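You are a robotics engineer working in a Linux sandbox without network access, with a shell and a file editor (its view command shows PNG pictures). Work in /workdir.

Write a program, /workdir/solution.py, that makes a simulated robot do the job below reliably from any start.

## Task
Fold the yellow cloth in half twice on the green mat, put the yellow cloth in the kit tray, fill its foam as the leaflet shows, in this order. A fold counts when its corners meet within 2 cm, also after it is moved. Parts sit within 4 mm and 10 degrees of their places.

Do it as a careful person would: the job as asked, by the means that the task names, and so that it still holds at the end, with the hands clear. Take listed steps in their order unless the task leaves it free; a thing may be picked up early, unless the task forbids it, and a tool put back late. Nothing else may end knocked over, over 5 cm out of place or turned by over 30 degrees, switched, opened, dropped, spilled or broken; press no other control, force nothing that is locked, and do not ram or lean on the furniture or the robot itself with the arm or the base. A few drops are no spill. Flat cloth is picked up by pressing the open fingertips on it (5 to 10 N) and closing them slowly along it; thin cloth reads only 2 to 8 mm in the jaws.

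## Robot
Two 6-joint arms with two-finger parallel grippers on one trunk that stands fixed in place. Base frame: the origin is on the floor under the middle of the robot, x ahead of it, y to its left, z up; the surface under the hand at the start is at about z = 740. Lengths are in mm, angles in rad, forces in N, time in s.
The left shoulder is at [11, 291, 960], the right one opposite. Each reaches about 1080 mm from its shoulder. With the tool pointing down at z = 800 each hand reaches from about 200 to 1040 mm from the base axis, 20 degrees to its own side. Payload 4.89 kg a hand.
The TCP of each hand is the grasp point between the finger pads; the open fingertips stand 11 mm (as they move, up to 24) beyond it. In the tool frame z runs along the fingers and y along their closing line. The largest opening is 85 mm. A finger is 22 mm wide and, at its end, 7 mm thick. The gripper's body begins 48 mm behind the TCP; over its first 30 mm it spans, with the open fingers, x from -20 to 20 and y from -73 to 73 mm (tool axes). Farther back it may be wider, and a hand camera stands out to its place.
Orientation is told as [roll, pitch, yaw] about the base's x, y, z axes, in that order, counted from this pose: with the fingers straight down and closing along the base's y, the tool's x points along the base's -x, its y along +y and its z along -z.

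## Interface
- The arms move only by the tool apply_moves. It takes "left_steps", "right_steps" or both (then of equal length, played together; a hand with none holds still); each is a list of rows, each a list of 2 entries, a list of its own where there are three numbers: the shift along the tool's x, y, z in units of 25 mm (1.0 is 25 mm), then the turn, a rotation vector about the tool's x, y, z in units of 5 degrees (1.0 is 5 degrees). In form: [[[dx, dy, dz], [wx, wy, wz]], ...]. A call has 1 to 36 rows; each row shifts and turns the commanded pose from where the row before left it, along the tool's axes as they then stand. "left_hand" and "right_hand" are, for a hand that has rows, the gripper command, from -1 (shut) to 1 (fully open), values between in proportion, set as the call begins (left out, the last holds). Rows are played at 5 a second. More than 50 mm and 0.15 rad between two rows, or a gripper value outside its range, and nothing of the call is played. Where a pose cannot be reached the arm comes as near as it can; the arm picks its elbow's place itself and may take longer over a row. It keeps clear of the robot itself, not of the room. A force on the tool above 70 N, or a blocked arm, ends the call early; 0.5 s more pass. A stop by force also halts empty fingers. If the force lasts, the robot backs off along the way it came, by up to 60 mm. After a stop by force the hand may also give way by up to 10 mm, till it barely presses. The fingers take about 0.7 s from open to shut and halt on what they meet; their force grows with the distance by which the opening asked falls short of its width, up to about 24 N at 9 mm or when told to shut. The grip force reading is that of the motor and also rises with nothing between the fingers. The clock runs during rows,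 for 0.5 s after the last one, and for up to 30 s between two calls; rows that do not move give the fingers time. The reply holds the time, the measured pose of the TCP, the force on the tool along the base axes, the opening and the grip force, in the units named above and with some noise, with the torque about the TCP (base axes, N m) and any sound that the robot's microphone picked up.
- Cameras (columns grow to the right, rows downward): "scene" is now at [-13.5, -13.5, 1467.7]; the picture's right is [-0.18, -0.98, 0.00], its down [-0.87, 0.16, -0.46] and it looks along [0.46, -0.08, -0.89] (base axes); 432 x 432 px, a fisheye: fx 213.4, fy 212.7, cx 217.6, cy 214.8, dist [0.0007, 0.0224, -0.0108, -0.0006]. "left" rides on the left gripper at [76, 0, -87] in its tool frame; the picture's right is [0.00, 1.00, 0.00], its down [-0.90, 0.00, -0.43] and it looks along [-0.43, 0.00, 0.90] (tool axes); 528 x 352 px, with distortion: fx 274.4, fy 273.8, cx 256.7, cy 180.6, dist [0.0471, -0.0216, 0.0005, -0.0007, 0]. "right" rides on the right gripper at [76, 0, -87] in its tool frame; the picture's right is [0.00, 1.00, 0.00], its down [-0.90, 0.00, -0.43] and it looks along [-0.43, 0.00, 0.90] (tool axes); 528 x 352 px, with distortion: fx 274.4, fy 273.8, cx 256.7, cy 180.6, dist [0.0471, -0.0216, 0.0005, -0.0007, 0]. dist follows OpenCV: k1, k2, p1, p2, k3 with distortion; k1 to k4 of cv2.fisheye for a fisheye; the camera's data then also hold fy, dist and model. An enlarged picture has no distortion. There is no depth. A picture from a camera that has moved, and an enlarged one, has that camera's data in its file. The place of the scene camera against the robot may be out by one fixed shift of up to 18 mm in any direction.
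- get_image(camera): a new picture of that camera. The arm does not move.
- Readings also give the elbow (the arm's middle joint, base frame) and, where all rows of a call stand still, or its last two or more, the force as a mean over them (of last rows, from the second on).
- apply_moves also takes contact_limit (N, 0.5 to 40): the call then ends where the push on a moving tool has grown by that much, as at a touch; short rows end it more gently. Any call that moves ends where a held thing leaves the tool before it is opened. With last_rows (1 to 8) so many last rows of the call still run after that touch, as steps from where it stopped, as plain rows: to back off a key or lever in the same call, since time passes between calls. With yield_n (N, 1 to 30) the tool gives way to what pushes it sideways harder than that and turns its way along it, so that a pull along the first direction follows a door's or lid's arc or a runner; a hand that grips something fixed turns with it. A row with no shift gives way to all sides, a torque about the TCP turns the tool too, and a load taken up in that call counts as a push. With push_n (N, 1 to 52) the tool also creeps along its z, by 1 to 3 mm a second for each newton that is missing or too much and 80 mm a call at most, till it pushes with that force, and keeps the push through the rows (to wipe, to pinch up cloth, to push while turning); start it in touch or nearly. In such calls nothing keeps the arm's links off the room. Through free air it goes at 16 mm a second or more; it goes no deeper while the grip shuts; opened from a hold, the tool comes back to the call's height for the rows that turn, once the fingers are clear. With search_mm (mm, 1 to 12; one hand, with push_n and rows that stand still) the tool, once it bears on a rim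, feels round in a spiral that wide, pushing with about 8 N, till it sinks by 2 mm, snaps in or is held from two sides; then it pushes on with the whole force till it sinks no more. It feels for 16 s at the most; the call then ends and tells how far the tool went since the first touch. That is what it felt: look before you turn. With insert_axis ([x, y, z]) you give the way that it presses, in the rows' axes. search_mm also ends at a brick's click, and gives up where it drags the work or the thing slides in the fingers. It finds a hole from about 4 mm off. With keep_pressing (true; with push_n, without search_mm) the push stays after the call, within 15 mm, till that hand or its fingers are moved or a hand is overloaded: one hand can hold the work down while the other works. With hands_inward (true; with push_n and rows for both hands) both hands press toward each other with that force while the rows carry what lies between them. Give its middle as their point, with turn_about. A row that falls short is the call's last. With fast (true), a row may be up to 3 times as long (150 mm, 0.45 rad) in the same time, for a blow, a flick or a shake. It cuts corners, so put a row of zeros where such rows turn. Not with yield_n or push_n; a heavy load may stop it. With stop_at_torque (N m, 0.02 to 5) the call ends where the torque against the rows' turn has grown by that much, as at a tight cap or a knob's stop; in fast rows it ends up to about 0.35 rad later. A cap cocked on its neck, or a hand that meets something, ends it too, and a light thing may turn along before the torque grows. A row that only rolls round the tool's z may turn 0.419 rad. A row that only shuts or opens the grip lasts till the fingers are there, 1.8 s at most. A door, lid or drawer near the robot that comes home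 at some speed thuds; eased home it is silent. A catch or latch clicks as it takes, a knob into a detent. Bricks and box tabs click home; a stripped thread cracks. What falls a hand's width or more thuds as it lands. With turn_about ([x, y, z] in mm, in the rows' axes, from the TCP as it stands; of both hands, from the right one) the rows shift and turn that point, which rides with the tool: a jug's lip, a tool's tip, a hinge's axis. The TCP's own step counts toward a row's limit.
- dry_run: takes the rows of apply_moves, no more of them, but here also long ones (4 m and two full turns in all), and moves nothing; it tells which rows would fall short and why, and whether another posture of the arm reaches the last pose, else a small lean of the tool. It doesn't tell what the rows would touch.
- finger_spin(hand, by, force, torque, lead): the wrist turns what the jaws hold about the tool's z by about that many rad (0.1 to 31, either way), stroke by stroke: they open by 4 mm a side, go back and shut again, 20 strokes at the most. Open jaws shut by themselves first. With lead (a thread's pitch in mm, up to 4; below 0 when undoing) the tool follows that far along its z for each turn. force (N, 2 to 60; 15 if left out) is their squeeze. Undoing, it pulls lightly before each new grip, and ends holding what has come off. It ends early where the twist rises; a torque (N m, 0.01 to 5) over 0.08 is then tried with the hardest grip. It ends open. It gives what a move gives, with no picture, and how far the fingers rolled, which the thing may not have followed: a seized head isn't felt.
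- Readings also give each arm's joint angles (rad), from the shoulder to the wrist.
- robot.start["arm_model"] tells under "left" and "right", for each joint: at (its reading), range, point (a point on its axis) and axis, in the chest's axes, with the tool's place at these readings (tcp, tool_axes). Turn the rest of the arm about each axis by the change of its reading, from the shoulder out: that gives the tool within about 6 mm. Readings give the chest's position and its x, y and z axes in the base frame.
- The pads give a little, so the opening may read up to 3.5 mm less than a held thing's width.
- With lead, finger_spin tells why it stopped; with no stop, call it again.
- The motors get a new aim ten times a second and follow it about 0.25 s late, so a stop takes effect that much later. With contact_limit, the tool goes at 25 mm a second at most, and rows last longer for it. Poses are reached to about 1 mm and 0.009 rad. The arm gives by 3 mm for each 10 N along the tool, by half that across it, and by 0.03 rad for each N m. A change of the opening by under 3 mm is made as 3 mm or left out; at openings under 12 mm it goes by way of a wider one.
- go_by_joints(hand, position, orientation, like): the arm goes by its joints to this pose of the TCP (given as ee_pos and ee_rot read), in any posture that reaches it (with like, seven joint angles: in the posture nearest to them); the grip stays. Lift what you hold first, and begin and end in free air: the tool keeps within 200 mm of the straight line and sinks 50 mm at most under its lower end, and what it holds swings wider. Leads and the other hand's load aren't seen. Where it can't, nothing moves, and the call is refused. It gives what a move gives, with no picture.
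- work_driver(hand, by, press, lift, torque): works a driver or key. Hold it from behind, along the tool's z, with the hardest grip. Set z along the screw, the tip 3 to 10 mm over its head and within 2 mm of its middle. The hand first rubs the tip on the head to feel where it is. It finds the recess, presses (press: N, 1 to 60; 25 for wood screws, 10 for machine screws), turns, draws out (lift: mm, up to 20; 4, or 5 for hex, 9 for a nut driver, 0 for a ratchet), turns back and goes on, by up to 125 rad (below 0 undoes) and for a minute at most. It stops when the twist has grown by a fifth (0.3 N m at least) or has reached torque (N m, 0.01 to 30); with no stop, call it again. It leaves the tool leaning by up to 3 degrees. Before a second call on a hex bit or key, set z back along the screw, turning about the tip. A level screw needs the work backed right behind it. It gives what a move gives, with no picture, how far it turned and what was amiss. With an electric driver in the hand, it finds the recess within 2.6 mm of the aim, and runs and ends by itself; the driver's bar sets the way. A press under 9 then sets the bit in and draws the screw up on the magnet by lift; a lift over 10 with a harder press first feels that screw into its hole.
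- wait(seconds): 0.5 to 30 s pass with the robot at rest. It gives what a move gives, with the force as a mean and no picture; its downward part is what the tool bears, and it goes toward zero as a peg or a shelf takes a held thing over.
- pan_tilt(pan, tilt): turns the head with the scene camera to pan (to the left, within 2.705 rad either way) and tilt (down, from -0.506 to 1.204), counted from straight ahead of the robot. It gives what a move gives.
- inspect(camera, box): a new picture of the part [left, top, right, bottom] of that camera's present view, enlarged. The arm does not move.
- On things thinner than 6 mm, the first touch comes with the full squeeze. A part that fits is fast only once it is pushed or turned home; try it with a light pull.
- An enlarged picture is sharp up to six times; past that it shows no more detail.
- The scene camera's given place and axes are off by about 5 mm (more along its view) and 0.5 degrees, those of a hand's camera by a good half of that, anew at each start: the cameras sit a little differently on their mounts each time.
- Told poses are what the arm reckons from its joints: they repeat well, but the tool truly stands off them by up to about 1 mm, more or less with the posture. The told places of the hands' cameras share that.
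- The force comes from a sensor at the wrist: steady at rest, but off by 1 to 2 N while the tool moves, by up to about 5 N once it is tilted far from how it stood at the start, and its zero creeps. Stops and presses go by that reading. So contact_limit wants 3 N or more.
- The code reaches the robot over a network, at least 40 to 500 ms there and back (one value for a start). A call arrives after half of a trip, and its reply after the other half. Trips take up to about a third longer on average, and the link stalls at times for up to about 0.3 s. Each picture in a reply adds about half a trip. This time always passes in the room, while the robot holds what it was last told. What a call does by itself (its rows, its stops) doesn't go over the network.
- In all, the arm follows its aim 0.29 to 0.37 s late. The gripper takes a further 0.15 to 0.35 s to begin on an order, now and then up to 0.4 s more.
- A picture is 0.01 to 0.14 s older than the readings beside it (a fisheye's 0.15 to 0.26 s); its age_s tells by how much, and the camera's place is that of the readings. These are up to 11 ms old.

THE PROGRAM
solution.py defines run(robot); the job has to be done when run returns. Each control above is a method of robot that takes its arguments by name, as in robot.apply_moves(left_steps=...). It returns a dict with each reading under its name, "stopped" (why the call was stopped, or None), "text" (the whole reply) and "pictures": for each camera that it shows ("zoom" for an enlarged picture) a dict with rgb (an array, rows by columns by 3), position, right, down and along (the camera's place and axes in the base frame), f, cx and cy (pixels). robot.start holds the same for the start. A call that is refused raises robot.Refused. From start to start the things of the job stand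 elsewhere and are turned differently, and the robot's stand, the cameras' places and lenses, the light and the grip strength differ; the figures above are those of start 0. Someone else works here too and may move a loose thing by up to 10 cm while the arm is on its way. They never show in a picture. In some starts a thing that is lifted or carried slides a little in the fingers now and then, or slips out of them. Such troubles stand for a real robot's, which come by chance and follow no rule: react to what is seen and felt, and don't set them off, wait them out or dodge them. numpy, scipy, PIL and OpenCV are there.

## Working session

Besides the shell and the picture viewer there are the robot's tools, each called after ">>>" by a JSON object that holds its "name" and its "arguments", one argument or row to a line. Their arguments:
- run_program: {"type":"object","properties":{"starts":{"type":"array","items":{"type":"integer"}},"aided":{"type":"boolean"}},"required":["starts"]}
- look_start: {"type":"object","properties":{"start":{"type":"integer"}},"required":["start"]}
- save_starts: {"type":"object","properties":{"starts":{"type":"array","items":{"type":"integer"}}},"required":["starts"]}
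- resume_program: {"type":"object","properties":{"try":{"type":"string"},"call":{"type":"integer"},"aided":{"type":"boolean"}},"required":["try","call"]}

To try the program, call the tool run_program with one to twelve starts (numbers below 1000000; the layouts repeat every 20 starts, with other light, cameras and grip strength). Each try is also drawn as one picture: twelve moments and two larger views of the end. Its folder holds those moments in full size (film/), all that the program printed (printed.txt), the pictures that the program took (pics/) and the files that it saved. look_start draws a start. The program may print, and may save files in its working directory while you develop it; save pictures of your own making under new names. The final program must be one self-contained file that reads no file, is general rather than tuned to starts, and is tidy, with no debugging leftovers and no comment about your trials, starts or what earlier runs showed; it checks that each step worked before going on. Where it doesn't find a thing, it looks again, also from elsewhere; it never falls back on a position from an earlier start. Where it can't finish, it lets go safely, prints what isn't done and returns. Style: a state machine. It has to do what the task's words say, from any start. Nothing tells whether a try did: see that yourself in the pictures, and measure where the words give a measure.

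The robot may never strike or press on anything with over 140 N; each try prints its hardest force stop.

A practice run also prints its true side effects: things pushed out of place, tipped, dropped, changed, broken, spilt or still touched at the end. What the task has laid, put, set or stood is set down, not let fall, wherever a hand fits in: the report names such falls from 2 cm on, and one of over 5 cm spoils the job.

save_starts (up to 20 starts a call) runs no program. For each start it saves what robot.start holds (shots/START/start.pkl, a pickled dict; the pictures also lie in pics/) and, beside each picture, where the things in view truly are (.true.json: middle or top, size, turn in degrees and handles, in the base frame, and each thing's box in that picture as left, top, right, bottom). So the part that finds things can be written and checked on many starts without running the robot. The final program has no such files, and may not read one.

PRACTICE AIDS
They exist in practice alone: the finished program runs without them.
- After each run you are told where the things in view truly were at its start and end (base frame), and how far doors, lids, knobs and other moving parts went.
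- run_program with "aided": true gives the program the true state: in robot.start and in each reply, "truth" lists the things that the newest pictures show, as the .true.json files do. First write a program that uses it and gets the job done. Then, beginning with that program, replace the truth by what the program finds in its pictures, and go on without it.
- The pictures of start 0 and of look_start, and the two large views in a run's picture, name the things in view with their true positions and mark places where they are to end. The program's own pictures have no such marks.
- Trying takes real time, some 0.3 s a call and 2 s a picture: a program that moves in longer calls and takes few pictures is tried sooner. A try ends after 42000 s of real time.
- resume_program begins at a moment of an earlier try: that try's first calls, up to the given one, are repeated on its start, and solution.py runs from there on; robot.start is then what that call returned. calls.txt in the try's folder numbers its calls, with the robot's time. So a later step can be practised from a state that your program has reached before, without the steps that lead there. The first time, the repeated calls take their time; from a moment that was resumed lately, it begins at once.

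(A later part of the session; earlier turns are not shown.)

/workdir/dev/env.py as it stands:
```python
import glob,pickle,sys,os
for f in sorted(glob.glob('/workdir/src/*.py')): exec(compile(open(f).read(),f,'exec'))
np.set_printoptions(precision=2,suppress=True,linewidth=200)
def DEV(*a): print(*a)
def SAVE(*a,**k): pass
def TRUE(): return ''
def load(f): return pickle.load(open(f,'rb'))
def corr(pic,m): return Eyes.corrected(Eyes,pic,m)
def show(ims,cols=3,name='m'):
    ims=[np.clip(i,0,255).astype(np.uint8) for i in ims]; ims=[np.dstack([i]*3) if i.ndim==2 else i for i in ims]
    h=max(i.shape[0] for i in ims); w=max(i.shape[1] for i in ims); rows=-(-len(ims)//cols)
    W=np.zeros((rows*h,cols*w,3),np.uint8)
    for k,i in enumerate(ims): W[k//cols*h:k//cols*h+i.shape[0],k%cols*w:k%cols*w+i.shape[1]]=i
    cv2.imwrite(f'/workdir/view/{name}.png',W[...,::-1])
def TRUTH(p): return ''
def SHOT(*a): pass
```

```bash
cd /workdir && wc -l src/*.py && cat dev/build.sh && cat dev/t_cloth.py && cat src/60_job.py
```

```text
  127 src/10_geometry.py
  210 src/20_motion.py
  199 src/30_eyes.py
  472 src/40_cloth.py
  158 src/45_shapes.py
  237 src/50_kit.py
   99 src/60_job.py
 1502 total
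#!/bin/bash
# build.sh dev -> with logging; build.sh final -> stripped
cd /workdir
if [ "$1" = final ]; then cat src/*.py | grep -vE '^\s*(DEV|SAVE|SHOT)\(' > solution.py; else cat src/*.py ${2:+dev/x.py dev/$2.py} dev/wrap.py > solution.py; fi
python3 -c "import solution" && echo built $1 $2 $(wc -l < solution.py)
exec(open('/workdir/dev/env.py').read()); exec(open('/workdir/dev/fake.py').read())
def DEV(*a): pass
def SHOT(n): pass
def rect(c,sx,sy):
    t=np.linspace(-.5,.5,200); o=np.ones(200)/2
    return np.concatenate([np.c_[t,o],np.c_[o,-t],np.c_[-t,-o],np.c_[-o,t]])*[sx,sy]+c
for mx,my in product((675,775),(80,180)):
    print(mx,my)
    r=Fake(); a=Arms(r); a.travel(a.PARK); c=Cloth(a,None,Frame((mx,my),0)); e=Eyes(r,a); e.picture=lambda h:{}; c.look=lambda d=420,*x,**k:e.look("left",at(c.place,MAT),d)
    try:
        for tr in (1,-1):
            c.place=c.home.origin; c.outline=rect(c.place,260,302); c.trail=vec(tr,0); c.shake_out(); c.look()
            c.outline=rect(c.place,260,302); lk=c.look; c.look=lambda *x:(lk(*x),setattr(c,'outline',rect(c.place,300,302))); c.smooth(); c.look(); c.look=lk; print('  place',c.place-c.mat.origin); c.fold_once()
        c.outline=rect(c.place,303,152); c.fold_twice(); c.square_up(); c.outline=rect(c.place,153,151); c.trail=vec(1,0); c.check_folded=lambda w:c.look(300); c.holds_all_layers=lambda p:True; e.close_up=lambda *x:0; Plan=lambda *x:0; top_layer_gap=lambda *x:16; c.leave(); c.even_out(0); c.stow(Frame((mx-95,my-370),0)); c.outline=rect(c.place,153,151); c.even_out(0); c.fetch()
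    except StepFailed as e:
        import traceback; print(traceback.format_exc()[-600:])
# ----------------------------------------------------------- state machine

State = namedtuple("State", "next on_failure attempts result")

# Each state is a method of Job. It fails by raising, and may name another next state.
STATES = {
    "survey": State("spread", "survey", 3, "the mat and the tray are found"),
    "release": State("spread", "release", 4, None),
    "spread": State("fold_once", "release", 14, "the cloth is opened"),
    "fold_once": State("fold_twice", "release", 5, "the cloth is folded once"),
    "fold_twice": State("stow", "release", 5, "the cloth is folded twice"),
    "stow": State("fill", "release", 4, "the cloth is in the tray"),
    "fill": State("check", "fill", 12, "the foam is filled"),
    "check": State(None, "check", 2, "the kit is checked"),
}


class Job:
    def __init__(self, robot):
        self.arms = Arms(robot)
        self.eyes = Eyes(robot, self.arms)
        self.kit = Kit(self.arms, self.eyes)
        self.cloth = None

    def survey(self):
        mat = self.eyes.find_mat(self.eyes.survey(mat_green, 40000))
        self.eyes.calibrate("left", mat.point(-90, -50))
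        self.eyes.calibrate("right", mat.point(-100, -150))
        self.cloth = Cloth(self.arms, self.eyes, self.eyes.find_mat(mat.origin))
        DEV("mat", self.cloth.mat.origin, self.cloth.mat.yaw)
        self.kit.find_tray(mat)

    def release(self):
        self.cloth.set_down()

    def spread(self):
        self.cloth.spread()

    def fold_once(self):
        self.cloth.fold_once()

    def fold_twice(self):
        self.cloth.fold_twice()
        self.cloth.square_up()
        self.cloth.leave()
        self.cloth.even_out(self.cloth.on_mat)

    def stow(self):
        self.kit.measure_tray()
        self.cloth.stow(self.kit.bay)
        self.kit.measure_tray()
        self.cloth.even_out((self.kit.bay, 100))

    def fill(self):
        for part in PARTS:
            if part not in self.kit.seated:
                self.kit.put_in(part)

    def check(self):
        view = self.kit.measure_tray()
        self.kit.seated = [part for part in PARTS if self.kit.shows_seated(view, part)]
        if len(self.kit.seated) < len(PARTS):
            return "fill"
        self.cloth.place = self.kit.bay.origin
        self.cloth.even_out((self.kit.bay, 100))

    def withdraw(self):
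        """Put down what the hands hold and take them clear."""
        if self.cloth:
            self.cloth.set_down()
        self.arms.travel(self.arms.PARK, FULL_OPEN)

    def report(self, state):
        names = list(STATES)
        for name in names[names.index(state):]:
            if STATES[name].result:
                print("Not done:", STATES[name].result)
        for part in PARTS:
            if part not in self.kit.seated:
                print("Not in the foam:", part.name)


def run(robot):
    job, state, failures = Job(robot), "survey", Counter()
    while state and failures[state] < STATES[state].attempts:
        DEV("STATE", state, TRUE())
        try:
            state = getattr(job, state)() or STATES[state].next
        except (StepFailed, robot.Refused) as trouble:
            print(f"{state}: {trouble}")
            DEV("FAIL", state, trouble)
            failures[state] += 1
            state = STATES[state].on_failure
    with suppress(StepFailed, robot.Refused):
        job.withdraw()
    if state:
        job.report(state)
    else:
        print("The kit is packed.")
```

```bash
cd /workdir && cat src/40_cloth.py
```

```text
# ------------------------------------------------------------------- cloth

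class Pair:
    """Both hands side by side on the cloth; its frame lies midway between them."""

    def __init__(self, left, right, splay=0.0, yaws=(-90.0, 90.0)):
        self.frame = Frame((left + right) / 2, bearing(left - right) - 90)
        self.half = norm(left - right) / 2
        self.splay = dict(zip(HANDS, np.broadcast_to(splay, 2)))
        self.yaws = dict(zip(HANDS, yaws))

    def poses(self, frame, height, lean=0.0):
        """The hands about a frame, at a height over the mat, the wrists leaned back."""
        poses = {}
        for hand in HANDS:
            axes = leaned(tool(frame.yaw + self.yaws[hand]), SIDE[hand] * frame.left, self.splay[hand])
            poses[hand] = at(frame.point(0, SIDE[hand] * self.half), MAT + height), leaned(axes, -frame.ahead, lean)
        return poses

    def along(self, frame, stations):
        """The path through stations (ahead of a frame, height, lean)."""
        return [self.poses(frame.moved(ahead), height, lean) for ahead, height, lean in stations]

    def toward(self, goal, share):
        """A frame part of the way from the pair's own to another one."""
        start = self.frame
        return Frame(start.origin + share * (goal.origin - start.origin), start.yaw + share * wrap(goal.yaw - start.yaw))

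    def carried(self, goal, heights, leans):
        """The path to another frame, with the heights and leans spread evenly along it."""
        return [self.poses(self.toward(goal, share), *(np.interp(share, np.linspace(0, 1, len(values)), values)
                                                       for values in (heights, leans))) for share in np.linspace(0, 1, 9)]


def to_upper_finger(axes):
    return axes[:, 1] * np.sign(axes[2, 1])


def edge_point(outline, frame, left=0.0):
    """Where the outline ends straight ahead of a frame, so far to the left."""
    local = frame.local(outline)
    near = local[np.abs(local[:, 1] - left) < 6]
    if not len(near):
        raise StepFailed("the cloth has an odd shape")
    return frame.point(near[:, 0].max(), left)


def edge_direction(outline, corner, inward):
    """The way the outline runs from a corner, to the side that leads more inward."""
    start = np.roll(outline, -np.argmin(np.linalg.norm(outline - corner, axis=1)), 0)
    ways = [unit(side[np.argmax(np.linalg.norm(side - corner, axis=1) > 60)] - corner) for side in (start, start[::-1])]
    return max(ways, key=lambda way: way @ inward)


def top_layer_gap(plan, yaw):
    """From the outermost corner in a close view to the top layer: the largest yellow patch that no edge crosses."""
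    cloth = yellow(plan.rgb) & plan.seen
    grey = cv2.GaussianBlur(np.log(plan.rgb[..., :2].sum(2) + 20), (0, 0), 2)
    slope = np.hypot(*slopes(grey))
    outlines = plan.outlines(cloth, 400)
    if outlines:
        smooth = np.uint8(cloth & (slope < 3.5 * np.median(slope[cloth])))
        tops = plan.outlines(cv2.morphologyEx(smooth, cv2.MORPH_OPEN, disc(13)), 200)
        if tops:
            corner = Frame(extreme(outlines[0], heading(yaw + 60)), yaw)
            SAVE(plan, "gap", [corner.origin, *tops[0][::25]])
            return np.linalg.norm(corner.local(tops[0]) * (1.2, 1), axis=1).min() - 1.5
    return np.inf


class Cloth:
    """Opening, folding and stowing the cloth."""

    MET, NEAT = 17.5, 14.5      # gaps between the corners that will do, and that need no more work
    PRESS = 3.5
    FLAP = 48.0         # a pleat this far from the hem falls open again by its weight
    INSET = 13.0        # of a pinch from the side
    FREE_END = 55.0     # of the first fold beyond the right hand, for the left to take
    CORNER, NEAR_HINGE = 135.0, 26.0    # where the hands hold the first fold, from the second
    PAGE_TURN = ((6, -89, 46, 35, 3, 18), (24, -71, 70, 28, 9, 32), (55, -38, 80, 25, 15, 55), (71, -2, 75, 23, 15, 78),
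                 (68, 33, 65, 25, 8, 106), (50, 57, 50, 32, 2, 140), (25, 72, 34, 42, 0, 170), (6, 82, 22, 45, 0, 180))
    LAYING = ((230, 137, 30), (180, 128, 30), (140, 118, 30), (100, 106, 30), (75, 92, 30),
              (45, 60, 30), (27, 28, 33), (16, 14, 35), (0, 12, 35))

    def __init__(self, arms, eyes, mat):
        self.arms, self.eyes, self.mat = arms, eyes, mat
        self.home = Frame((mat.origin[0] - 65, max(mat.origin[1] - 75, 20)), mat.yaw)
        self.hang = {1: self.home.moved(-105), -1: self.home.moved(720 - self.home.origin[0])}   # by the way it is laid
        self.fold = Frame((mat.origin[0] - 145, min(mat.origin[1] - 30, 110)), mat.yaw)
        self.on_mat = mat, 215
        self.place = mat.origin
        self.outline = None
        self.wanted = {}
        self.trail = mat.ahead      # the side that trailed when it was last laid, and so lies open

    def look(self, distance=420.0, thickness=2.0):
        for _ in range(4):
            picture = self.eyes.look("left", at(self.place, MAT), distance)
            plan = Plan(picture, self.place, 260, MAT + thickness)
            outlines = plan.outlines(yellow(plan.rgb), 5000)
            if not outlines:
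                self.place = self.eyes.survey(yellow, 5000)
                continue
            aim, self.place, self.outline = self.place, centroid(outlines[0]), outlines[0]
            if norm(self.place - aim) < 45:
                DEV("look", round(area(self.outline)), box(self.outline)[1].round(), box(self.outline)[0].yaw, TRUE())
                SAVE(plan, "look")
                return
        raise StepFailed("the cloth is not in full view")

    def check_hold(self, hands=HANDS):
        if not all(self.arms.EMPTY < self.arms.width(hand) < 14 for hand in hands):
            raise StepFailed("the cloth is not in the fingers")

    def bear(self, hands, opening, next_opening):
        """Close the fingertips a little and even out their press on the cloth; tells how far off it is then."""
        def excess(hand):
            return self.arms.force(hand)[2] - self.wanted[hand]

        growth = drawn_back(opening) - drawn_back(next_opening)
        self.arms.nudge({hand: (growth + excess(hand) / STIFFNESS) * UP for hand in hands}, next_opening)
        return max(abs(excess(hand)) for hand in hands)

    def press(self, poses, opening, force=PRESS, height=MAT + 110):
        """Set the open fingertips on the cloth."""
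        self.arms.travel({hand: (tip + 30 * UP, axes) for hand, (tip, axes) in poses.items()}, opening, height)
        self.arms.rest(poses, 2)
        self.wanted.update({hand: self.arms.force(hand)[2] + force for hand in poses})
        self.arms.follow([{hand: (tip - drawn_back(opening) * UP, axes) for hand, (tip, axes) in poses.items()}], speed=100)
        if not any(self.bear(poses, opening, opening) < max(1, 0.3 * count) for count in range(14)):
            raise StepFailed("the fingertips do not rest on the cloth")
        DEV("  pressed", {h: round(self.arms.tip(h)[2] - MAT + drawn_back(opening), 1) for h in poses})

    def tighten(self, hands):
        """Jaws that have halted on loose cloth squeeze fully only on a new order."""
        slack = [hand for hand in hands if self.arms.squeeze(hand) < 15]
        if slack:
            self.arms.rest(slack, 1, 3.1)
            self.arms.rest(slack, 1, 0)

    def shut(self, hands):
        self.arms.rest(hands, 1, 0)
        self.tighten(hands)

    def close(self, hands, opening):
        """Close the pressed fingertips step by step; tells which hands caught nothing."""
        openings = [*np.linspace(opening, 14, round((opening - 14) / 9) + 1), 0]
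        for before, after in zip(openings, openings[1:]):
            self.bear(hands, before, after)
        self.tighten(hands)
        DEV("  take", {h: (self.arms.width(h), self.arms.squeeze(h)) for h in hands}, TRUE())
        return [hand for hand in hands if self.arms.width(hand) < self.arms.EMPTY]

    def pinch(self, poses, openings, force=PRESS, height=MAT + 110):
        """Pinch up the top layer; a hand that misses tries the next opening."""
        for opening in openings:
            self.press(poses, opening, force, height)
            poses = {hand: poses[hand] for hand in self.close(poses, opening)}
            if not poses:
                return
        raise StepFailed("the fingers did not catch the cloth")

    def let_go(self, hands=HANDS):
        """Open the jaws at once, so that the pleat in them springs out, and leave upward."""
        self.arms.rest(hands, 5, 70)
        self.arms.follow([{hand: self.arms.body.raised(hand, *self.arms.poses()[hand], MAT + 70) for hand in hands}], speed=120)

    def set_down(self):
        """Lay whatever the fingers still hold on the mat, trailing, and let it go."""
        hands = [hand for hand in HANDS if self.arms.EMPTY < self.arms.width(hand) < 14]
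        if hands:
            middle = np.mean([self.arms.tip(hand) for hand in hands], 0)
            onward = 1 if middle[0] < self.home.origin[0] else -1
            self.arms.shift(HANDS, at(self.home.point(110 * onward, 0), MAT + 25) - middle, speed=120)
            self.place, self.trail = self.home.origin, -onward * self.home.ahead
        self.let_go()

    def corners(self, outward, fan=45.0):
        return [extreme(self.outline, heading(outward + turn)) for turn in (fan, -fan)]

    def draw_near(self):
        """Drag the cloth by its near end toward the robot, till both hands reach its far end."""
        way = unit(vec(200, 0) - self.place)
        near = self.outline[self.outline @ way > (self.outline @ way).max() - 70].mean(0) - 8 * way
        ends = list(zip(HANDS, self.corners(0)))
        pull = next((pull for pull in range(0, 250, 10)
                     if all(self.arms.body.reaches(hand, at(end + pull * way, MAT + 130), tool()) for hand, end in ends)), 250) + 40
        self.pinch({"left": (at(near, MAT + 8), tool())}, (60, 70, 80))
        self.arms.follow([{"left": (at(near + run * way, MAT + 17), tool())} for run in (0, pull)], speed=140)
        self.let_go(["left"])
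        self.place, self.trail = self.place + pull * way, -way

    def drag(self, spots, way, distance, opening=30):
        """Draw the cloth along under pressed fingertips; what is tucked under on the trailing side rolls out."""
        self.press({hand: (at(spot, MAT + 3), tool(wrap(bearing(way), 180))) for hand, spot in spots.items()}, opening, 6)
        self.arms.shift(spots, at(distance * way, 0), speed=70, push_n=7)
        DEV("  dragged", [self.arms.force(h) for h in spots], TRUE())
        self.arms.nudge(dict.fromkeys(spots, 30 * UP), opening + 4)
        self.place = self.place + distance * way

    def smooth(self):
        """Drag the laid cloth by the edge that trailed, then by its left edge."""
        out = box(self.outline, bearing(self.trail))[0]
        inward = -np.sign(out.left[1])
        corner = Frame(max(self.corners(out.yaw), key=lambda point: point[1]), out.yaw)
        to_middle = CLOTH / 2 + corner.local(self.mat.point(-45, 0))[0]
        self.drag({hand: edge_point(self.outline, corner, inward * run) - 28 * out.ahead
                   for hand, run in zip(HANDS, (42, 205))}, out.ahead, max(to_middle, 135))
        self.look()
        out = box(self.outline, 90)[0]
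        self.drag({"left": edge_point(self.outline, out, -10) - 24 * out.ahead}, out.ahead, 120, 78)

    def lies_open(self):
        frame, size = box(self.outline)
        diagonals = [np.ptp(self.outline @ heading(frame.yaw + turn)) for turn in (45, -45)]
        DEV("  diagonals", *diagonals)
        return area(self.outline) > 0.93 * CLOTH ** 2 and all(abs(size - CLOTH) < 14) and sum(diagonals) > 2.67 * CLOTH

    def lift_plans(self, corners):
        """Ways to take two corners and hang the cloth over the mat: (grips, pair, direction to lay it, path)."""
        for ends, yaws in product(sorted((corners, corners[::-1]), key=lambda ends: -ends[0][1]),
                                  ((-90, 90), (90, 90), (-90, -90))):
            inward = unit(self.place - (ends[0] + ends[1]) / 2)
            sides = [edge_direction(self.outline, corner, inward) for corner in ends]
            spots = [corner + self.FLAP * side + self.INSET * left_of(side) * np.sign(left_of(side) @ (self.place - corner))
                     for corner, side in zip(ends, sides)]
            pair = Pair(*spots, np.interp(norm(spots[0] - spots[1]), (80, 180), (14, 0)), yaws)
            onward = -np.sign(pair.frame.ahead @ inward)
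            grips = {hand: (at(spot, MAT + 4), leaned(tool(bearing(-onward * side) + pair.yaws[hand]),
                                                      SIDE[hand] * pair.frame.left, pair.splay[hand]))
                     for hand, spot, side in zip(HANDS, spots, sides)}
            start = {hand: (tip + 60 * UP, axes) for hand, (tip, axes) in grips.items()}
            pair.frame = pair.frame.moved(-40 * onward)
            path = pair.carried(self.hang[onward], (120, 215, 275, 290), (0, 0 if onward > 0 else 22))
            if self.arms.body.gap(start) > 2 * self.arms.LEAST_GAP and self.arms.can_follow(path, start, 10):
                yield grips, pair, onward, path

    def shake_out(self):
        """Lift the cloth by the ends of the edge that trailed, let it hang taut and lay it down trailing."""
        for _ in range(3):
            plan = next(self.lift_plans(self.corners(box(self.outline, bearing(self.trail))[0].yaw, 50)), None)
            if plan:
                break
            self.draw_near()
            self.look()
        else:
            raise StepFailed("the hands do not both reach the cloth")
        grips, pair, onward, path = plan
        self.pinch(grips, (50, 56, 62))
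        self.arms.follow(path)
        hang, lean = self.hang[onward], 0 if onward > 0 else 22
        pair.half, pair.splay = 145, dict.fromkeys(HANDS, 0)
        self.arms.follow([pair.poses(hang, 290, lean)], speed=20, contact_limit=3)
        pair.half = norm(self.arms.tip("left") - self.arms.tip("right")) / 2 - 1
        DEV("  gap", round(2 * pair.half + 2), onward, [self.arms.width(h) for h in HANDS], TRUE())
        self.arms.follow([pair.poses(hang.moved(onward * run), height, lean if height > 180 else 10) for run, height in
                          ((-15, 255), (30, 212), (160, 75), (240, 28), (320, 10))], speed=150)
        self.arms.rest(HANDS, 4, 26)
        self.arms.follow([pair.poses(hang.moved(onward * run), height, 10) for run, height in ((365, 16), (365, 60))], speed=90)
        self.place, self.trail = hang.point(onward * 215, 0), -onward * hang.ahead

    def spread(self):
        """One round of opening the cloth, unless it lies open already."""
        self.fetch()
        if self.lies_open():
            return
        self.shake_out()
        self.look()
        if box(self.outline)[1][1] > 0.85 * CLOTH and area(self.outline) > 0.6 * CLOTH ** 2:
            self.smooth()
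            self.look()
        if not self.lies_open():
            raise StepFailed("the cloth does not lie open yet")

    def hang_and_lay(self, pair, goal):
        """Let the held cloth hang, so that its layers line up, and lay it down trailing."""
        self.arms.follow(pair.carried(goal.moved(235), (175, 147), (10, 30)), speed=150)
        self.arms.rest(HANDS, 2)
        DEV("  hangs", [self.arms.width(h) for h in HANDS], TRUE())
        self.check_hold()
        self.arms.follow(pair.along(goal, self.LAYING), speed=90)
        DEV("  laid", TRUE())
        self.place, self.trail = goal.point(60, 0), goal.ahead

    def fold_once(self):
        """Lift the middle line till both halves hang together and lay them down; both hands keep their hold."""
        frame = box(self.outline)[0]
        middle = Pair(*((edge_point(self.outline, frame, left) + edge_point(self.outline, frame.moved(0, 0, 180), -left)) / 2
                        for left in (90, -90))).frame
        sides, insets = (middle.moved(0, 0, 90), middle.moved(0, 0, -90)), (self.INSET, self.FREE_END)
        pair = Pair(*(edge_point(self.outline, side) - inset * side.ahead for side, inset in zip(sides, insets)), yaws=(-90, -90))
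        self.pinch(pair.poses(pair.frame, 2), (39, 42, 45), 5)
        self.arms.follow([pair.poses(pair.frame, 20), pair.poses(pair.frame, 175, 10)], speed=110)
        self.hang_and_lay(pair, self.fold.moved(0, (insets[1] - insets[0]) / 2))

    def on_fold(self, hand, ahead, left, height, lean=45.0, aside=0.0, turn=0.0):
        """A hand's pose about the middle of the first fold, with its wrist leaned back and aside to the left."""
        axes = leaned(tool(self.fold.yaw - 90 + turn), self.fold.left, aside)
        return {hand: (at(self.fold.point(ahead, left), MAT + height), leaned(axes, -self.fold.ahead, lean))}

    def gape(self, hands, opening, next_opening):
        """Open or close leaned jaws so that the lower finger stays in its place."""
        openings = np.linspace(opening, next_opening, int(abs(next_opening - opening) / 18) + 2)
        for before, after in zip(openings, openings[1:]):
            self.arms.nudge({hand: (after - before) / 2 * to_upper_finger(self.arms.axes(hand))
                             + (drawn_back(after) - drawn_back(before)) * self.arms.axes(hand)[:, 2] for hand in hands}, after)

    def fold_twice(self):
        """The right hand turns its half over like a page and hands its end to the left, which presses both ends together."""
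        self.gape(["left"], 3, 14)
        self.arms.follow([self.on_fold("left", 3, self.CORNER, 12, aside=34)], speed=60)
        self.gape(["left"], 14, 66)
        self.arms.follow([self.on_fold("right", *station) for station in self.PAGE_TURN], speed=110)
        self.arms.follow([self.on_fold("right", 5, 104, 18, turn=180)], speed=60)
        self.check_hold(["right"])
        SHOT("over")
        self.gape(["left"], 66, 14)
        self.shut(["left"])
        DEV("  met", [self.arms.width(h) for h in HANDS], TRUE())
        self.check_hold()

    def square_up(self):
        """The right hand runs along its edge to the second fold, and both lay the cloth down anew."""
        self.arms.rest(["right"], 1, 14)
        self.arms.follow([self.on_fold("right", 3, left, 14, turn=180) for left in (85, self.NEAR_HINGE)], speed=50)
        self.shut(["right"])
        self.regrip(self.on_fold("left", 3, self.CORNER, 11, aside=12))
        DEV("  zipped", [self.arms.width(h) for h in HANDS], TRUE())
        SHOT("zipped")
        pair = Pair(self.fold.point(0, self.CORNER), self.fold.point(0, self.NEAR_HINGE), (12, 0))
        goal, pair.frame = pair.frame, pair.frame.moved(110)
        self.arms.follow(pair.along(goal, ((10, 40, 40), (50, 110, 30), (110, 175, 10))), speed=110)
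        self.hang_and_lay(pair, goal)

    def regrip(self, poses):
        self.arms.rest(poses, 1, 12)
        self.arms.follow([poses], speed=50)
        self.shut(poses)
        self.check_hold(poses)

    def leave(self):
        """Let the folded cloth go, with its held corner bent up a little, so that a finger gets under it again."""
        self.arms.rest(["right"], 1, 14)
        self.arms.follow([self.on_fold("right", *station, 35, turn=180) for station in ((-2, 38, 14), (-25, 38, 45), (-40, -40, 70))], speed=60)
        self.regrip(self.on_fold("left", -5, self.CORNER, 11, 35))
        self.arms.follow([self.on_fold("left", 2, self.CORNER, 8, 0), self.on_fold("left", 6, self.CORNER, 7, -20)], speed=60)
        self.arms.rest(["left"], 1, 16)
        self.arms.shift(["left"], 30 * UP, speed=60)

    def check_folded(self, within):
        """See that the cloth makes a square of half its side, inside a (frame, half size)."""
        self.look(300, 4)
        size = box(self.outline)[1]
        if any(abs(size - CLOTH / 2 - 5) > 16) or area(self.outline) < 0.88 * size.prod():
            raise StepFailed("the cloth does not lie folded")
        if np.abs(within[0].local(self.outline)).max() > within[1]:
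            raise StepFailed("the cloth is not in its place")

    def open_corner(self):
        """The frame at the folded cloth's corner where its own four corners meet."""
        yaw = box(self.outline, bearing(self.trail))[0].yaw
        return Frame(self.corners(yaw, 55)[0], yaw)

    def corner_gap(self):
        corner = self.open_corner()
        middle = at(corner.point(-22, -24), MAT + 3)
        self.eyes.aim("left", middle, 230, corner.yaw - 80, 30)
        gap = top_layer_gap(Plan(self.eyes.close_up("left", middle), middle, 42, middle[2], 0.2), corner.yaw)
        DEV("  gap seen", gap, TRUE())
        return gap

    def draw_top(self, length):
        """With one fingertip beside the open corner as a stop, draw the top layer toward it with the other."""
        side, opening = self.open_corner().moved(-14, 0, 90), 48 + length
        axes = leaned(tool(side.yaw - 112), heading(side.yaw - 22), 4)
        stop = at(edge_point(self.outline, side) + 5 * side.ahead, MAT + 1.8)
        tip = stop + opening / 2 * to_upper_finger(axes) + drawn_back(opening) * axes[:, 2]
        self.arms.travel({"left": (tip + 35 * UP, axes)}, opening, MAT + 60)
        self.arms.follow([{"left": (tip, axes)}], speed=25, contact_limit=4)
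        self.gape(["left"], opening, opening - length)
        DEV("  drawn", length, self.arms.force("left"), TRUE())
        self.arms.nudge({"left": 35 * UP})

    def even_out(self, within):
        """Bring the corners of the folded cloth together, and see that they meet."""
        self.check_folded(within)
        gap = self.corner_gap()
        for limit in (self.NEAT, self.MET, self.MET):
            if gap > limit:
                self.draw_top(min(gap, 28))
                self.check_folded(within)
                gap = self.corner_gap()
        if gap > self.MET:
            raise StepFailed("the cloth's corners do not meet")

    def scoop(self):
        """Turn the first fold up with a fingertip of each hand, go down behind it and shut the jaws."""
        def lower_finger_at(ahead, height, lean=8.0):
            return {hand: (tip + opening / 2 * to_upper_finger(axes) + drawn_back(opening) * axes[:, 2] + error[hand] * UP, axes)
                    for hand, (tip, axes) in pair.poses(pair.frame.moved(ahead), height, lean).items()}

        frame = box(self.outline, bearing(-self.trail))[0]
        right, left = (frame.local(corner)[1] for corner in self.corners(frame.yaw, 60))
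        pair = Pair(edge_point(self.outline, frame, left + 17), edge_point(self.outline, frame, right - 26), (0, 10))
        opening, error = 66, dict.fromkeys(HANDS, 0)
        self.press(lower_finger_at(-7, 2 + drawn_back(opening)), opening, 2.5)
        error = {hand: max(self.arms.tip(hand)[2] - tip[2], -1) for hand, (tip, _) in lower_finger_at(-7, 1).items()}
        for stations in ([(-7, 2.5)], [(4, 2)], [(7, 9), (12.5, 14)], [(12.5, 2.5)], [(12, 4.5, 28)]):
            self.arms.follow([lower_finger_at(*station) for station in stations], speed=25)
        self.gape(HANDS, opening, 14)
        self.shut(HANDS)
        SHOT("shut")
        DEV("  shut", [self.arms.width(h) for h in HANDS], TRUE())
        return pair

    def holds_all_layers(self, pair):
        """Whether both hands hold the cloth and none of it has stayed on the mat under the left one."""
        behind = [[at(pair.frame.point(ahead, pair.half - right), MAT) for ahead in range(4, 24)] for right in range(-10, 40)]
        rgb, seen = sample(self.eyes.picture("left"), behind)
        DEV("  behind", yellow(rgb).mean(), seen.mean(), [self.arms.width(h) for h in HANDS])
        return (yellow(rgb) & seen).mean() < 0.1 and min(map(self.arms.width, HANDS)) > self.arms.EMPTY

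    def lift_folded(self):
        """Take the folded cloth by its first fold. A top half that comes alone is put back so that the other one shows."""
        self.check_folded(self.on_mat)
        for _ in range(4):
            pair = self.scoop()
            with suppress(HoldLost):
                self.arms.follow([pair.poses(pair.frame.moved(32), 45, 30)], speed=80)
            if self.holds_all_layers(pair):
                return pair
            self.arms.follow([pair.poses(pair.frame.moved(17), 9, 28)], speed=60)
            self.arms.rest(HANDS, 1, 18)
            self.arms.follow(pair.along(pair.frame, ((-5, 14, 28), (-15, 50, 28))), speed=60)
            self.even_out(self.on_mat)
        raise StepFailed("the fingers do not get under the folded cloth")

    def stow(self, bay):
        """Draw the folded cloth over the foam into the tray."""
        pair = self.lift_folded()
        pair.frame = pair.frame.moved(80)
        self.arms.follow(pair.carried(bay.moved(170), (175, 200, 200, 185), (20, 45)), speed=120)
        self.arms.rest(HANDS, 2)
        DEV("  hangs", [self.arms.width(h) for h in HANDS], TRUE())
        self.check_hold()
        self.arms.follow(pair.along(bay, ((170, 170, 45), (130, 160, 42), (95, 143, 38), (60, 112, 35), (-5, 52, 25),
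                                          (-40, 25, 12), (-55, 11, 4), (-70, 10, 0))), speed=70)
        self.arms.rest(HANDS, 1, 18)
        self.arms.shift(HANDS, 50 * UP, speed=60)
        self.place, self.trail = bay.origin, bay.ahead

    def fetch(self):
        """Bring the cloth back to the mat with one hand, taking it lightly by its middle."""
        self.look()
        if np.abs(self.mat.local(self.place)).max() < 200:
            return
        for height in (5, 3, 1.5):
            tip = at(self.place, MAT + height - drawn_back(60))
            self.arms.travel({"left": (tip + 50 * UP, tool())}, 60)
            self.arms.follow([{"left": (tip, tool())}], speed=25, contact_limit=4)
            for before, after in ((60, 45), (45, 30), (30, 14), (14, 0)):
                self.arms.nudge({"left": (drawn_back(before) - drawn_back(after)) * UP}, after)
            self.tighten(["left"])
            if self.arms.width("left") > self.arms.EMPTY:
                self.arms.follow([{"left": self.arms.body.raised("left", at(spot, 0), tool(), MAT + 270)}
                                  for spot in (self.place, self.hang[1].origin)], speed=150)
                self.set_down()
                return self.look()
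            self.look()
        raise StepFailed("the fingers did not catch the cloth")
```

```bash
cd /workdir && cat src/10_geometry.py src/20_motion.py
```

```text
"""Fold the yellow cloth twice, lay it in the kit tray and fill the tray's foam.

Lengths are in mm and angles in degrees. A pose is (tip, axes): the point between
the shut fingertips and the tool's axes, both in the base frame.
"""
from collections import Counter, namedtuple
from contextlib import suppress
from itertools import product

import cv2
import numpy as np
from scipy.optimize import least_squares
from scipy.spatial.transform import Rotation

HANDS = ("left", "right")
SIDE = {"left": 1.0, "right": -1.0}
UP = np.array([0.0, 0.0, 1.0])
TOOL_DOWN = np.diag([-1.0, 1.0, -1.0])
FULL_OPEN = 85.0
TIP = 24.0              # shut fingertips beyond the TCP
ROW_TIME = 0.2
MAX_ROWS = 36
STILL = [[0, 0, 0], [0, 0, 0]]
STIFFNESS = 3.3         # of the arm along the tool, N/mm

TABLE = 740.0
MAT = TABLE + 4
FOAM = TABLE + 30
CLOTH = 300.0           # side of the open cloth
HOVER = TABLE + 120     # fingertips stand over everything on the table from here up
CLEAR = TABLE + 170     # and travel at this height


class StepFailed(Exception):
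    """A step did not work out."""


class HoldLost(StepFailed):
    """What the fingers held has left them."""


# ---------------------------------------------------------------- geometry

def vec(*values):
    return np.array(values, float)


def at(point, z):
    return vec(point[0], point[1], z)


def norm(v):
    return float(np.linalg.norm(v))


def unit(v):
    return np.asarray(v, float) / max(norm(v), 1e-9)


def heading(degrees):
    return vec(np.cos(np.radians(degrees)), np.sin(np.radians(degrees)))


def bearing(v):
    return float(np.degrees(np.arctan2(v[1], v[0])))


def left_of(v):
    return vec(-v[1], v[0])


def wrap(angle, period=360.0):
    return (angle + period / 2) % period - period / 2


def tool(yaw=0.0, pitch=0.0):
    """Tool axes; with no yaw the hand camera is on the robot's side of the fingers."""
    return Rotation.from_euler("yz", [pitch, yaw], degrees=True).as_matrix() @ TOOL_DOWN


def leaned(axes, toward, degrees):
    """Tool axes with the wrist leaned over in a level direction."""
    return Rotation.from_rotvec(at(left_of(unit(toward)), 0) * np.radians(degrees)).as_matrix() @ axes


def room(balls, others):
    """The least room between two sets of balls, each in rows of x, y, z, radius."""
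    return (np.linalg.norm(balls[:, None, :3] - others[:, :3], axis=2) - balls[:, None, 3] - others[:, 3]).min()


class Frame:
    """A place on the table with a direction ahead."""

    def __init__(self, origin, yaw):
        self.origin, self.yaw = np.asarray(origin, float), yaw
        self.ahead, self.left = heading(yaw), heading(yaw + 90)

    def point(self, ahead, left):
        return self.origin + ahead * self.ahead + left * self.left

    def moved(self, ahead, left=0.0, turn=0.0):
        return Frame(self.point(ahead, left), self.yaw + turn)

    def local(self, points):
        return (points - self.origin) @ np.stack([self.ahead, self.left], 1)


def area(outline):
    return cv2.contourArea(outline.astype(np.float32))


def centroid(outline):
    moments = cv2.moments(outline.astype(np.float32))
    return vec(moments["m10"], moments["m01"]) / moments["m00"]


def extreme(outline, direction):
    return outline[np.argmax(outline @ direction)]


def box(outline, yaw=0.0):
    """The smallest rectangle round an outline: its frame, turned nearest to yaw, and its size."""
    centre, _, angle = cv2.minAreaRect(outline.astype(np.float32))
    frame = Frame(centre, yaw + wrap(angle - yaw, 90))
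    return frame, np.ptp(frame.local(outline), axis=0)


# ------------------------------------------------------------------ motion

def drawn_back(opening):
    """How far the fingertips stand behind their shut place."""
    return 13 * (max(opening - 12, 0) / (FULL_OPEN - 12)) ** 2.15


class Body:
    """Where the arms' links are for a pose of the tool."""

    def __init__(self, start):
        model = start["arm_model"]
        self.base = {hand: vec(*model[hand]["point"][0]) + start["chest position"] for hand in HANDS}
        point, axis, tcp = (np.array(model["left"][key]) for key in ("point", "axis", "tcp"))
        self.upper_arm = norm(np.cross(point[3] - point[1], axis[1]))
        self.forearm = norm(point[4] - point[3])
        self.offset = abs((tcp - point[0]) @ axis[1])
        self.wrist = abs((point[6] - point[5]) @ axis[5])
        self.hand = abs((tcp - point[5]) @ axis[6]) + TIP
        self.wall = -np.inf     # y of the wall on the right, once it has been seen

    def swing(self, hand, tip, axes):
        """The direction in which the arm points."""
        out = (tip - self.hand * axes[:, 2] - self.base[hand])[:2]
        return bearing(out) + SIDE[hand] * np.degrees(np.arcsin(min(1.0, self.offset / norm(out))))

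    def joints(self, hand, tip, axes):
        """The three wrist joints from the hand inward, and the elbow."""
        across = at(heading(self.swing(hand, tip, axes) + 90), 0)
        top = tip - self.hand * axes[:, 2]
        middle = top - self.wrist * unit(np.cross(axes[:, 2], across))
        inner = middle + SIDE[hand] * self.offset * across
        span = inner - self.base[hand]
        along = (self.upper_arm ** 2 - self.forearm ** 2 + span @ span) / (2 * norm(span))
        rise = np.sqrt(max(self.upper_arm ** 2 - along ** 2, 0.0))
        return top, middle, inner, self.base[hand] + along * unit(span) + rise * np.cross(unit(span), across)

    def numbers(self, hand, tip, axes):
        """A pose as x, y, z, the yaw within the wrist's range, and the lean toward x and y."""
        lean = unit(-axes[:2, 2]) * np.degrees(np.arccos(min(1.0, -axes[2, 2])))
        yaw = bearing(-leaned(axes, lean, -norm(lean))[:2, 0])
        swing = self.swing(hand, tip, axes)
        return vec(*tip, swing + wrap(yaw - swing), *lean)

    @staticmethod
    def pose(numbers):
        return numbers[:3], leaned(tool(numbers[3]), numbers[4:], norm(numbers[4:]))

    def slack(self, hand, tip, axes):
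        """How much farther the arm could stretch."""
        return self.upper_arm + self.forearm - 3 - norm(self.joints(hand, tip, axes)[2] - self.base[hand])

    def reaches(self, hand, tip, axes, margin=10.0):
        twist = self.numbers(hand, tip, axes)[3] - self.swing(hand, tip, axes)
        before_trunk = self.joints(hand, tip, axes)[1][0] - 115
        return min(self.slack(hand, tip, axes), 175 - abs(twist), before_trunk) > margin

    def raised(self, hand, tip, axes, height):
        """A pose lifted to a height at least, and drawn in where that is too far for the arm."""
        tip = at(tip, max(tip[2], height))
        return tip + min(self.slack(hand, tip, axes) - 8, 0) * at(heading(self.swing(hand, tip, axes)), 0), axes

    def balls(self, hand, tip, axes):
        """Rows of x, y, z, radius that cover the arm from the elbow to the fingers."""
        top, middle, inner, elbow = self.joints(hand, tip, axes)
        links = [(tip - 190 * axes[:, 2], top - 20 * axes[:, 2]), (top, middle + 20 * unit(middle - top)),
                 (middle + 20 * unit(middle - inner), inner + 20 * unit(inner - middle)), (inner, elbow)]
        balls = [[*p, 56.0] for a, b in links for p in np.linspace(a, b, int(norm(b - a) / 25) + 2)]
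        for x, y, z, radius in ((0, 0, 134, 42), (70, 0, 119, 35), (0, -48, 89, 25), (0, 48, 89, 25), (0, 0, 45, 17)):
            balls.append([*(tip + axes @ vec(x, y, -z)), radius])
        return np.array(balls)

    def gap(self, poses):
        """The least room that the arms have to each other and to the wall."""
        left, right = (self.balls(hand, *poses[hand]) for hand in HANDS)
        return min(room(left, right), (right[:, 1] - right[:, 3]).min() - self.wall)


class Arms:
    """Moves given in the base frame, played as the robot's rows. A path is a list of {hand: pose}."""

    LEAST_GAP = 8.0
    EMPTY = 0.8         # shut jaws read less than this with nothing in them
    PARK = {hand: (vec(520, 340 * SIDE[hand] + 50, CLEAR + 60), tool(-40 * SIDE[hand])) for hand in HANDS}

    def __init__(self, robot):
        self.robot = robot
        self.reading = robot.start
        self.body = Body(robot.start)

    def axes(self, hand):
        return Rotation.from_euler("xyz", self.reading[hand + "_ee_rot"]).as_matrix() @ TOOL_DOWN

    def tip(self, hand):
        return self.reading[hand + "_ee_pos"] + TIP * self.axes(hand)[:, 2]

    def poses(self):
        return {hand: (self.tip(hand), self.axes(hand)) for hand in HANDS}

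    def width(self, hand):
        return self.reading[hand + "_width"]

    def squeeze(self, hand):
        return self.reading[hand + "_grasp_force"]

    def force(self, hand):
        return vec(*self.reading[hand + "_contact_force"])

    def trace(self, path, speed=220.0, turn_rate=35.0, start=None):
        """Both hands' poses row by row, from where they are along a path, eased in and out."""
        stops = [start or self.poses()]
        for poses in path:
            stops.append({**stops[-1], **poses})
        numbers = np.array([[self.body.numbers(hand, *stop[hand]) for hand in HANDS] for stop in stops])
        legs = np.diff(numbers, axis=0)
        times = np.maximum(np.linalg.norm(legs[..., :3], axis=2) / speed,
                           np.linalg.norm(legs[..., 3:], axis=2) / turn_rate).max(1) + 1e-4
        count = 1
        while True:
            pace = np.minimum(1.0, 0.4 * np.minimum(np.arange(count) + 1, count - np.arange(count)))
            if pace.sum() * ROW_TIME >= times.sum():
                break
            count += 1
        marks = np.interp(np.cumsum(pace) / pace.sum() * times.sum(), [0, *np.cumsum(times)], range(len(stops)))
        trace = [stops[0]]
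        for mark in marks:
            leg = min(int(mark), len(legs) - 1)
            trace.append(dict(zip(HANDS, map(self.body.pose, numbers[leg] + (mark - leg) * legs[leg]))))
        return trace

    def is_free(self, trace):
        gaps = [self.body.gap(poses) for poses in trace]
        return min(gaps) > min(self.LEAST_GAP, gaps[0] - 3)

    def play(self, rows, opening=None, **options):
        """Play rows. A stop is told if the call asked for one, and fails the step otherwise."""
        grips = {} if opening is None else {hand + "_hand": 2 * opening / FULL_OPEN - 1 for hand in rows}
        for first in range(0, max(map(len, rows.values())), MAX_ROWS):
            steps = {hand + "_steps": rows[hand][first:first + MAX_ROWS] for hand in rows}
            self.reading = self.robot.apply_moves(**steps, **grips, **options)
            if "out of reach" in self.reading["text"]:
                raise StepFailed("a pose is out of reach")
            if self.reading["stopped"]:
                if "left the tool" in self.reading["stopped"]:
                    raise HoldLost(self.reading["stopped"])
                if not options:
                    raise StepFailed(self.reading["stopped"])
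                break
        return self.reading["stopped"]

    @staticmethod
    def row(before, after):
        (tip, axes), (new_tip, new_axes) = before, after
        shift = axes.T @ (new_tip - tip - TIP * (new_axes - axes)[:, 2])
        turn = Rotation.from_matrix(axes.T @ new_axes).as_rotvec(degrees=True)
        return [(shift / 25).tolist(), (turn / 5).tolist()]

    def follow(self, path, speed=220.0, opening=None, **options):
        """Move along a path; a stop for a lost hold ends the move only where jaws have come to be empty."""
        trace = self.trace(path, speed)
        if not self.is_free(trace):
            raise StepFailed("the arms have no room")
        hands = [hand for hand in HANDS if any(hand in poses for poses in path)]
        holding = [hand for hand in hands if self.width(hand) > self.EMPTY]
        while len(trace) > 1:
            rows = {hand: [self.row(before[hand], after[hand]) for before, after in zip(trace, trace[1:])] for hand in hands}
            try:
                return self.play(rows, opening, **options)
            except HoldLost:
                if opening is None and any(self.width(hand) < self.EMPTY for hand in holding):
                    raise
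            reached = np.argmin([sum(norm(poses[hand][0] - self.tip(hand)) for hand in hands) for poses in trace])
            trace = [self.poses(), *trace[reached + 1:]]

    def shift(self, hands, offset, **options):
        return self.follow([{hand: (self.tip(hand) + offset, self.axes(hand)) for hand in hands}], **options)

    def rest(self, hands, rows, opening=None, **options):
        return self.play({hand: [STILL] * rows for hand in hands}, opening, **options)

    def nudge(self, offsets, opening=None):
        """Shift each hand a little and wait for steady readings."""
        rows = {hand: [[(self.axes(hand).T @ offset / 25).tolist(), [0, 0, 0]]] + [STILL] * 2 for hand, offset in offsets.items()}
        with suppress(HoldLost):
            self.play(rows, opening)

    def can_stand(self, hand, tip, axes):
        """Whether a hand can come down to a pose while the other one is parked."""
        return (self.body.reaches(hand, at(tip, max(tip[2], CLEAR)), axes)
                and self.body.gap({**self.PARK, hand: (tip, axes)}) > self.LEAST_GAP + 4)

    def can_follow(self, path, start=None, margin=0.0):
        trace = self.trace(path, start=start)
        return self.is_free(trace) and all(self.body.reaches(hand, *poses[hand], margin) for poses in trace for hand in path[-1])

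    def travel(self, goals, opening=None, height=CLEAR):
        """Up, across and down to the goals, by a wider way where the arms would meet."""
        def raised(poses, aside=0.0):
            return {hand: self.body.raised(hand, poses[hand][0] + aside * vec(-1, SIDE[hand], 0), poses[hand][1], height)
                    for hand in goals}

        now = self.poses()
        one_first = ([{hand: pose}] for hand, pose in raised(goals).items())
        for way in ([], [raised(now, 60), raised(goals, 60)], *one_first, [self.PARK]):
            path = [raised(now), *way, raised(goals), goals]
            if self.can_follow(path):
                break
        self.follow(path, opening=opening)
```

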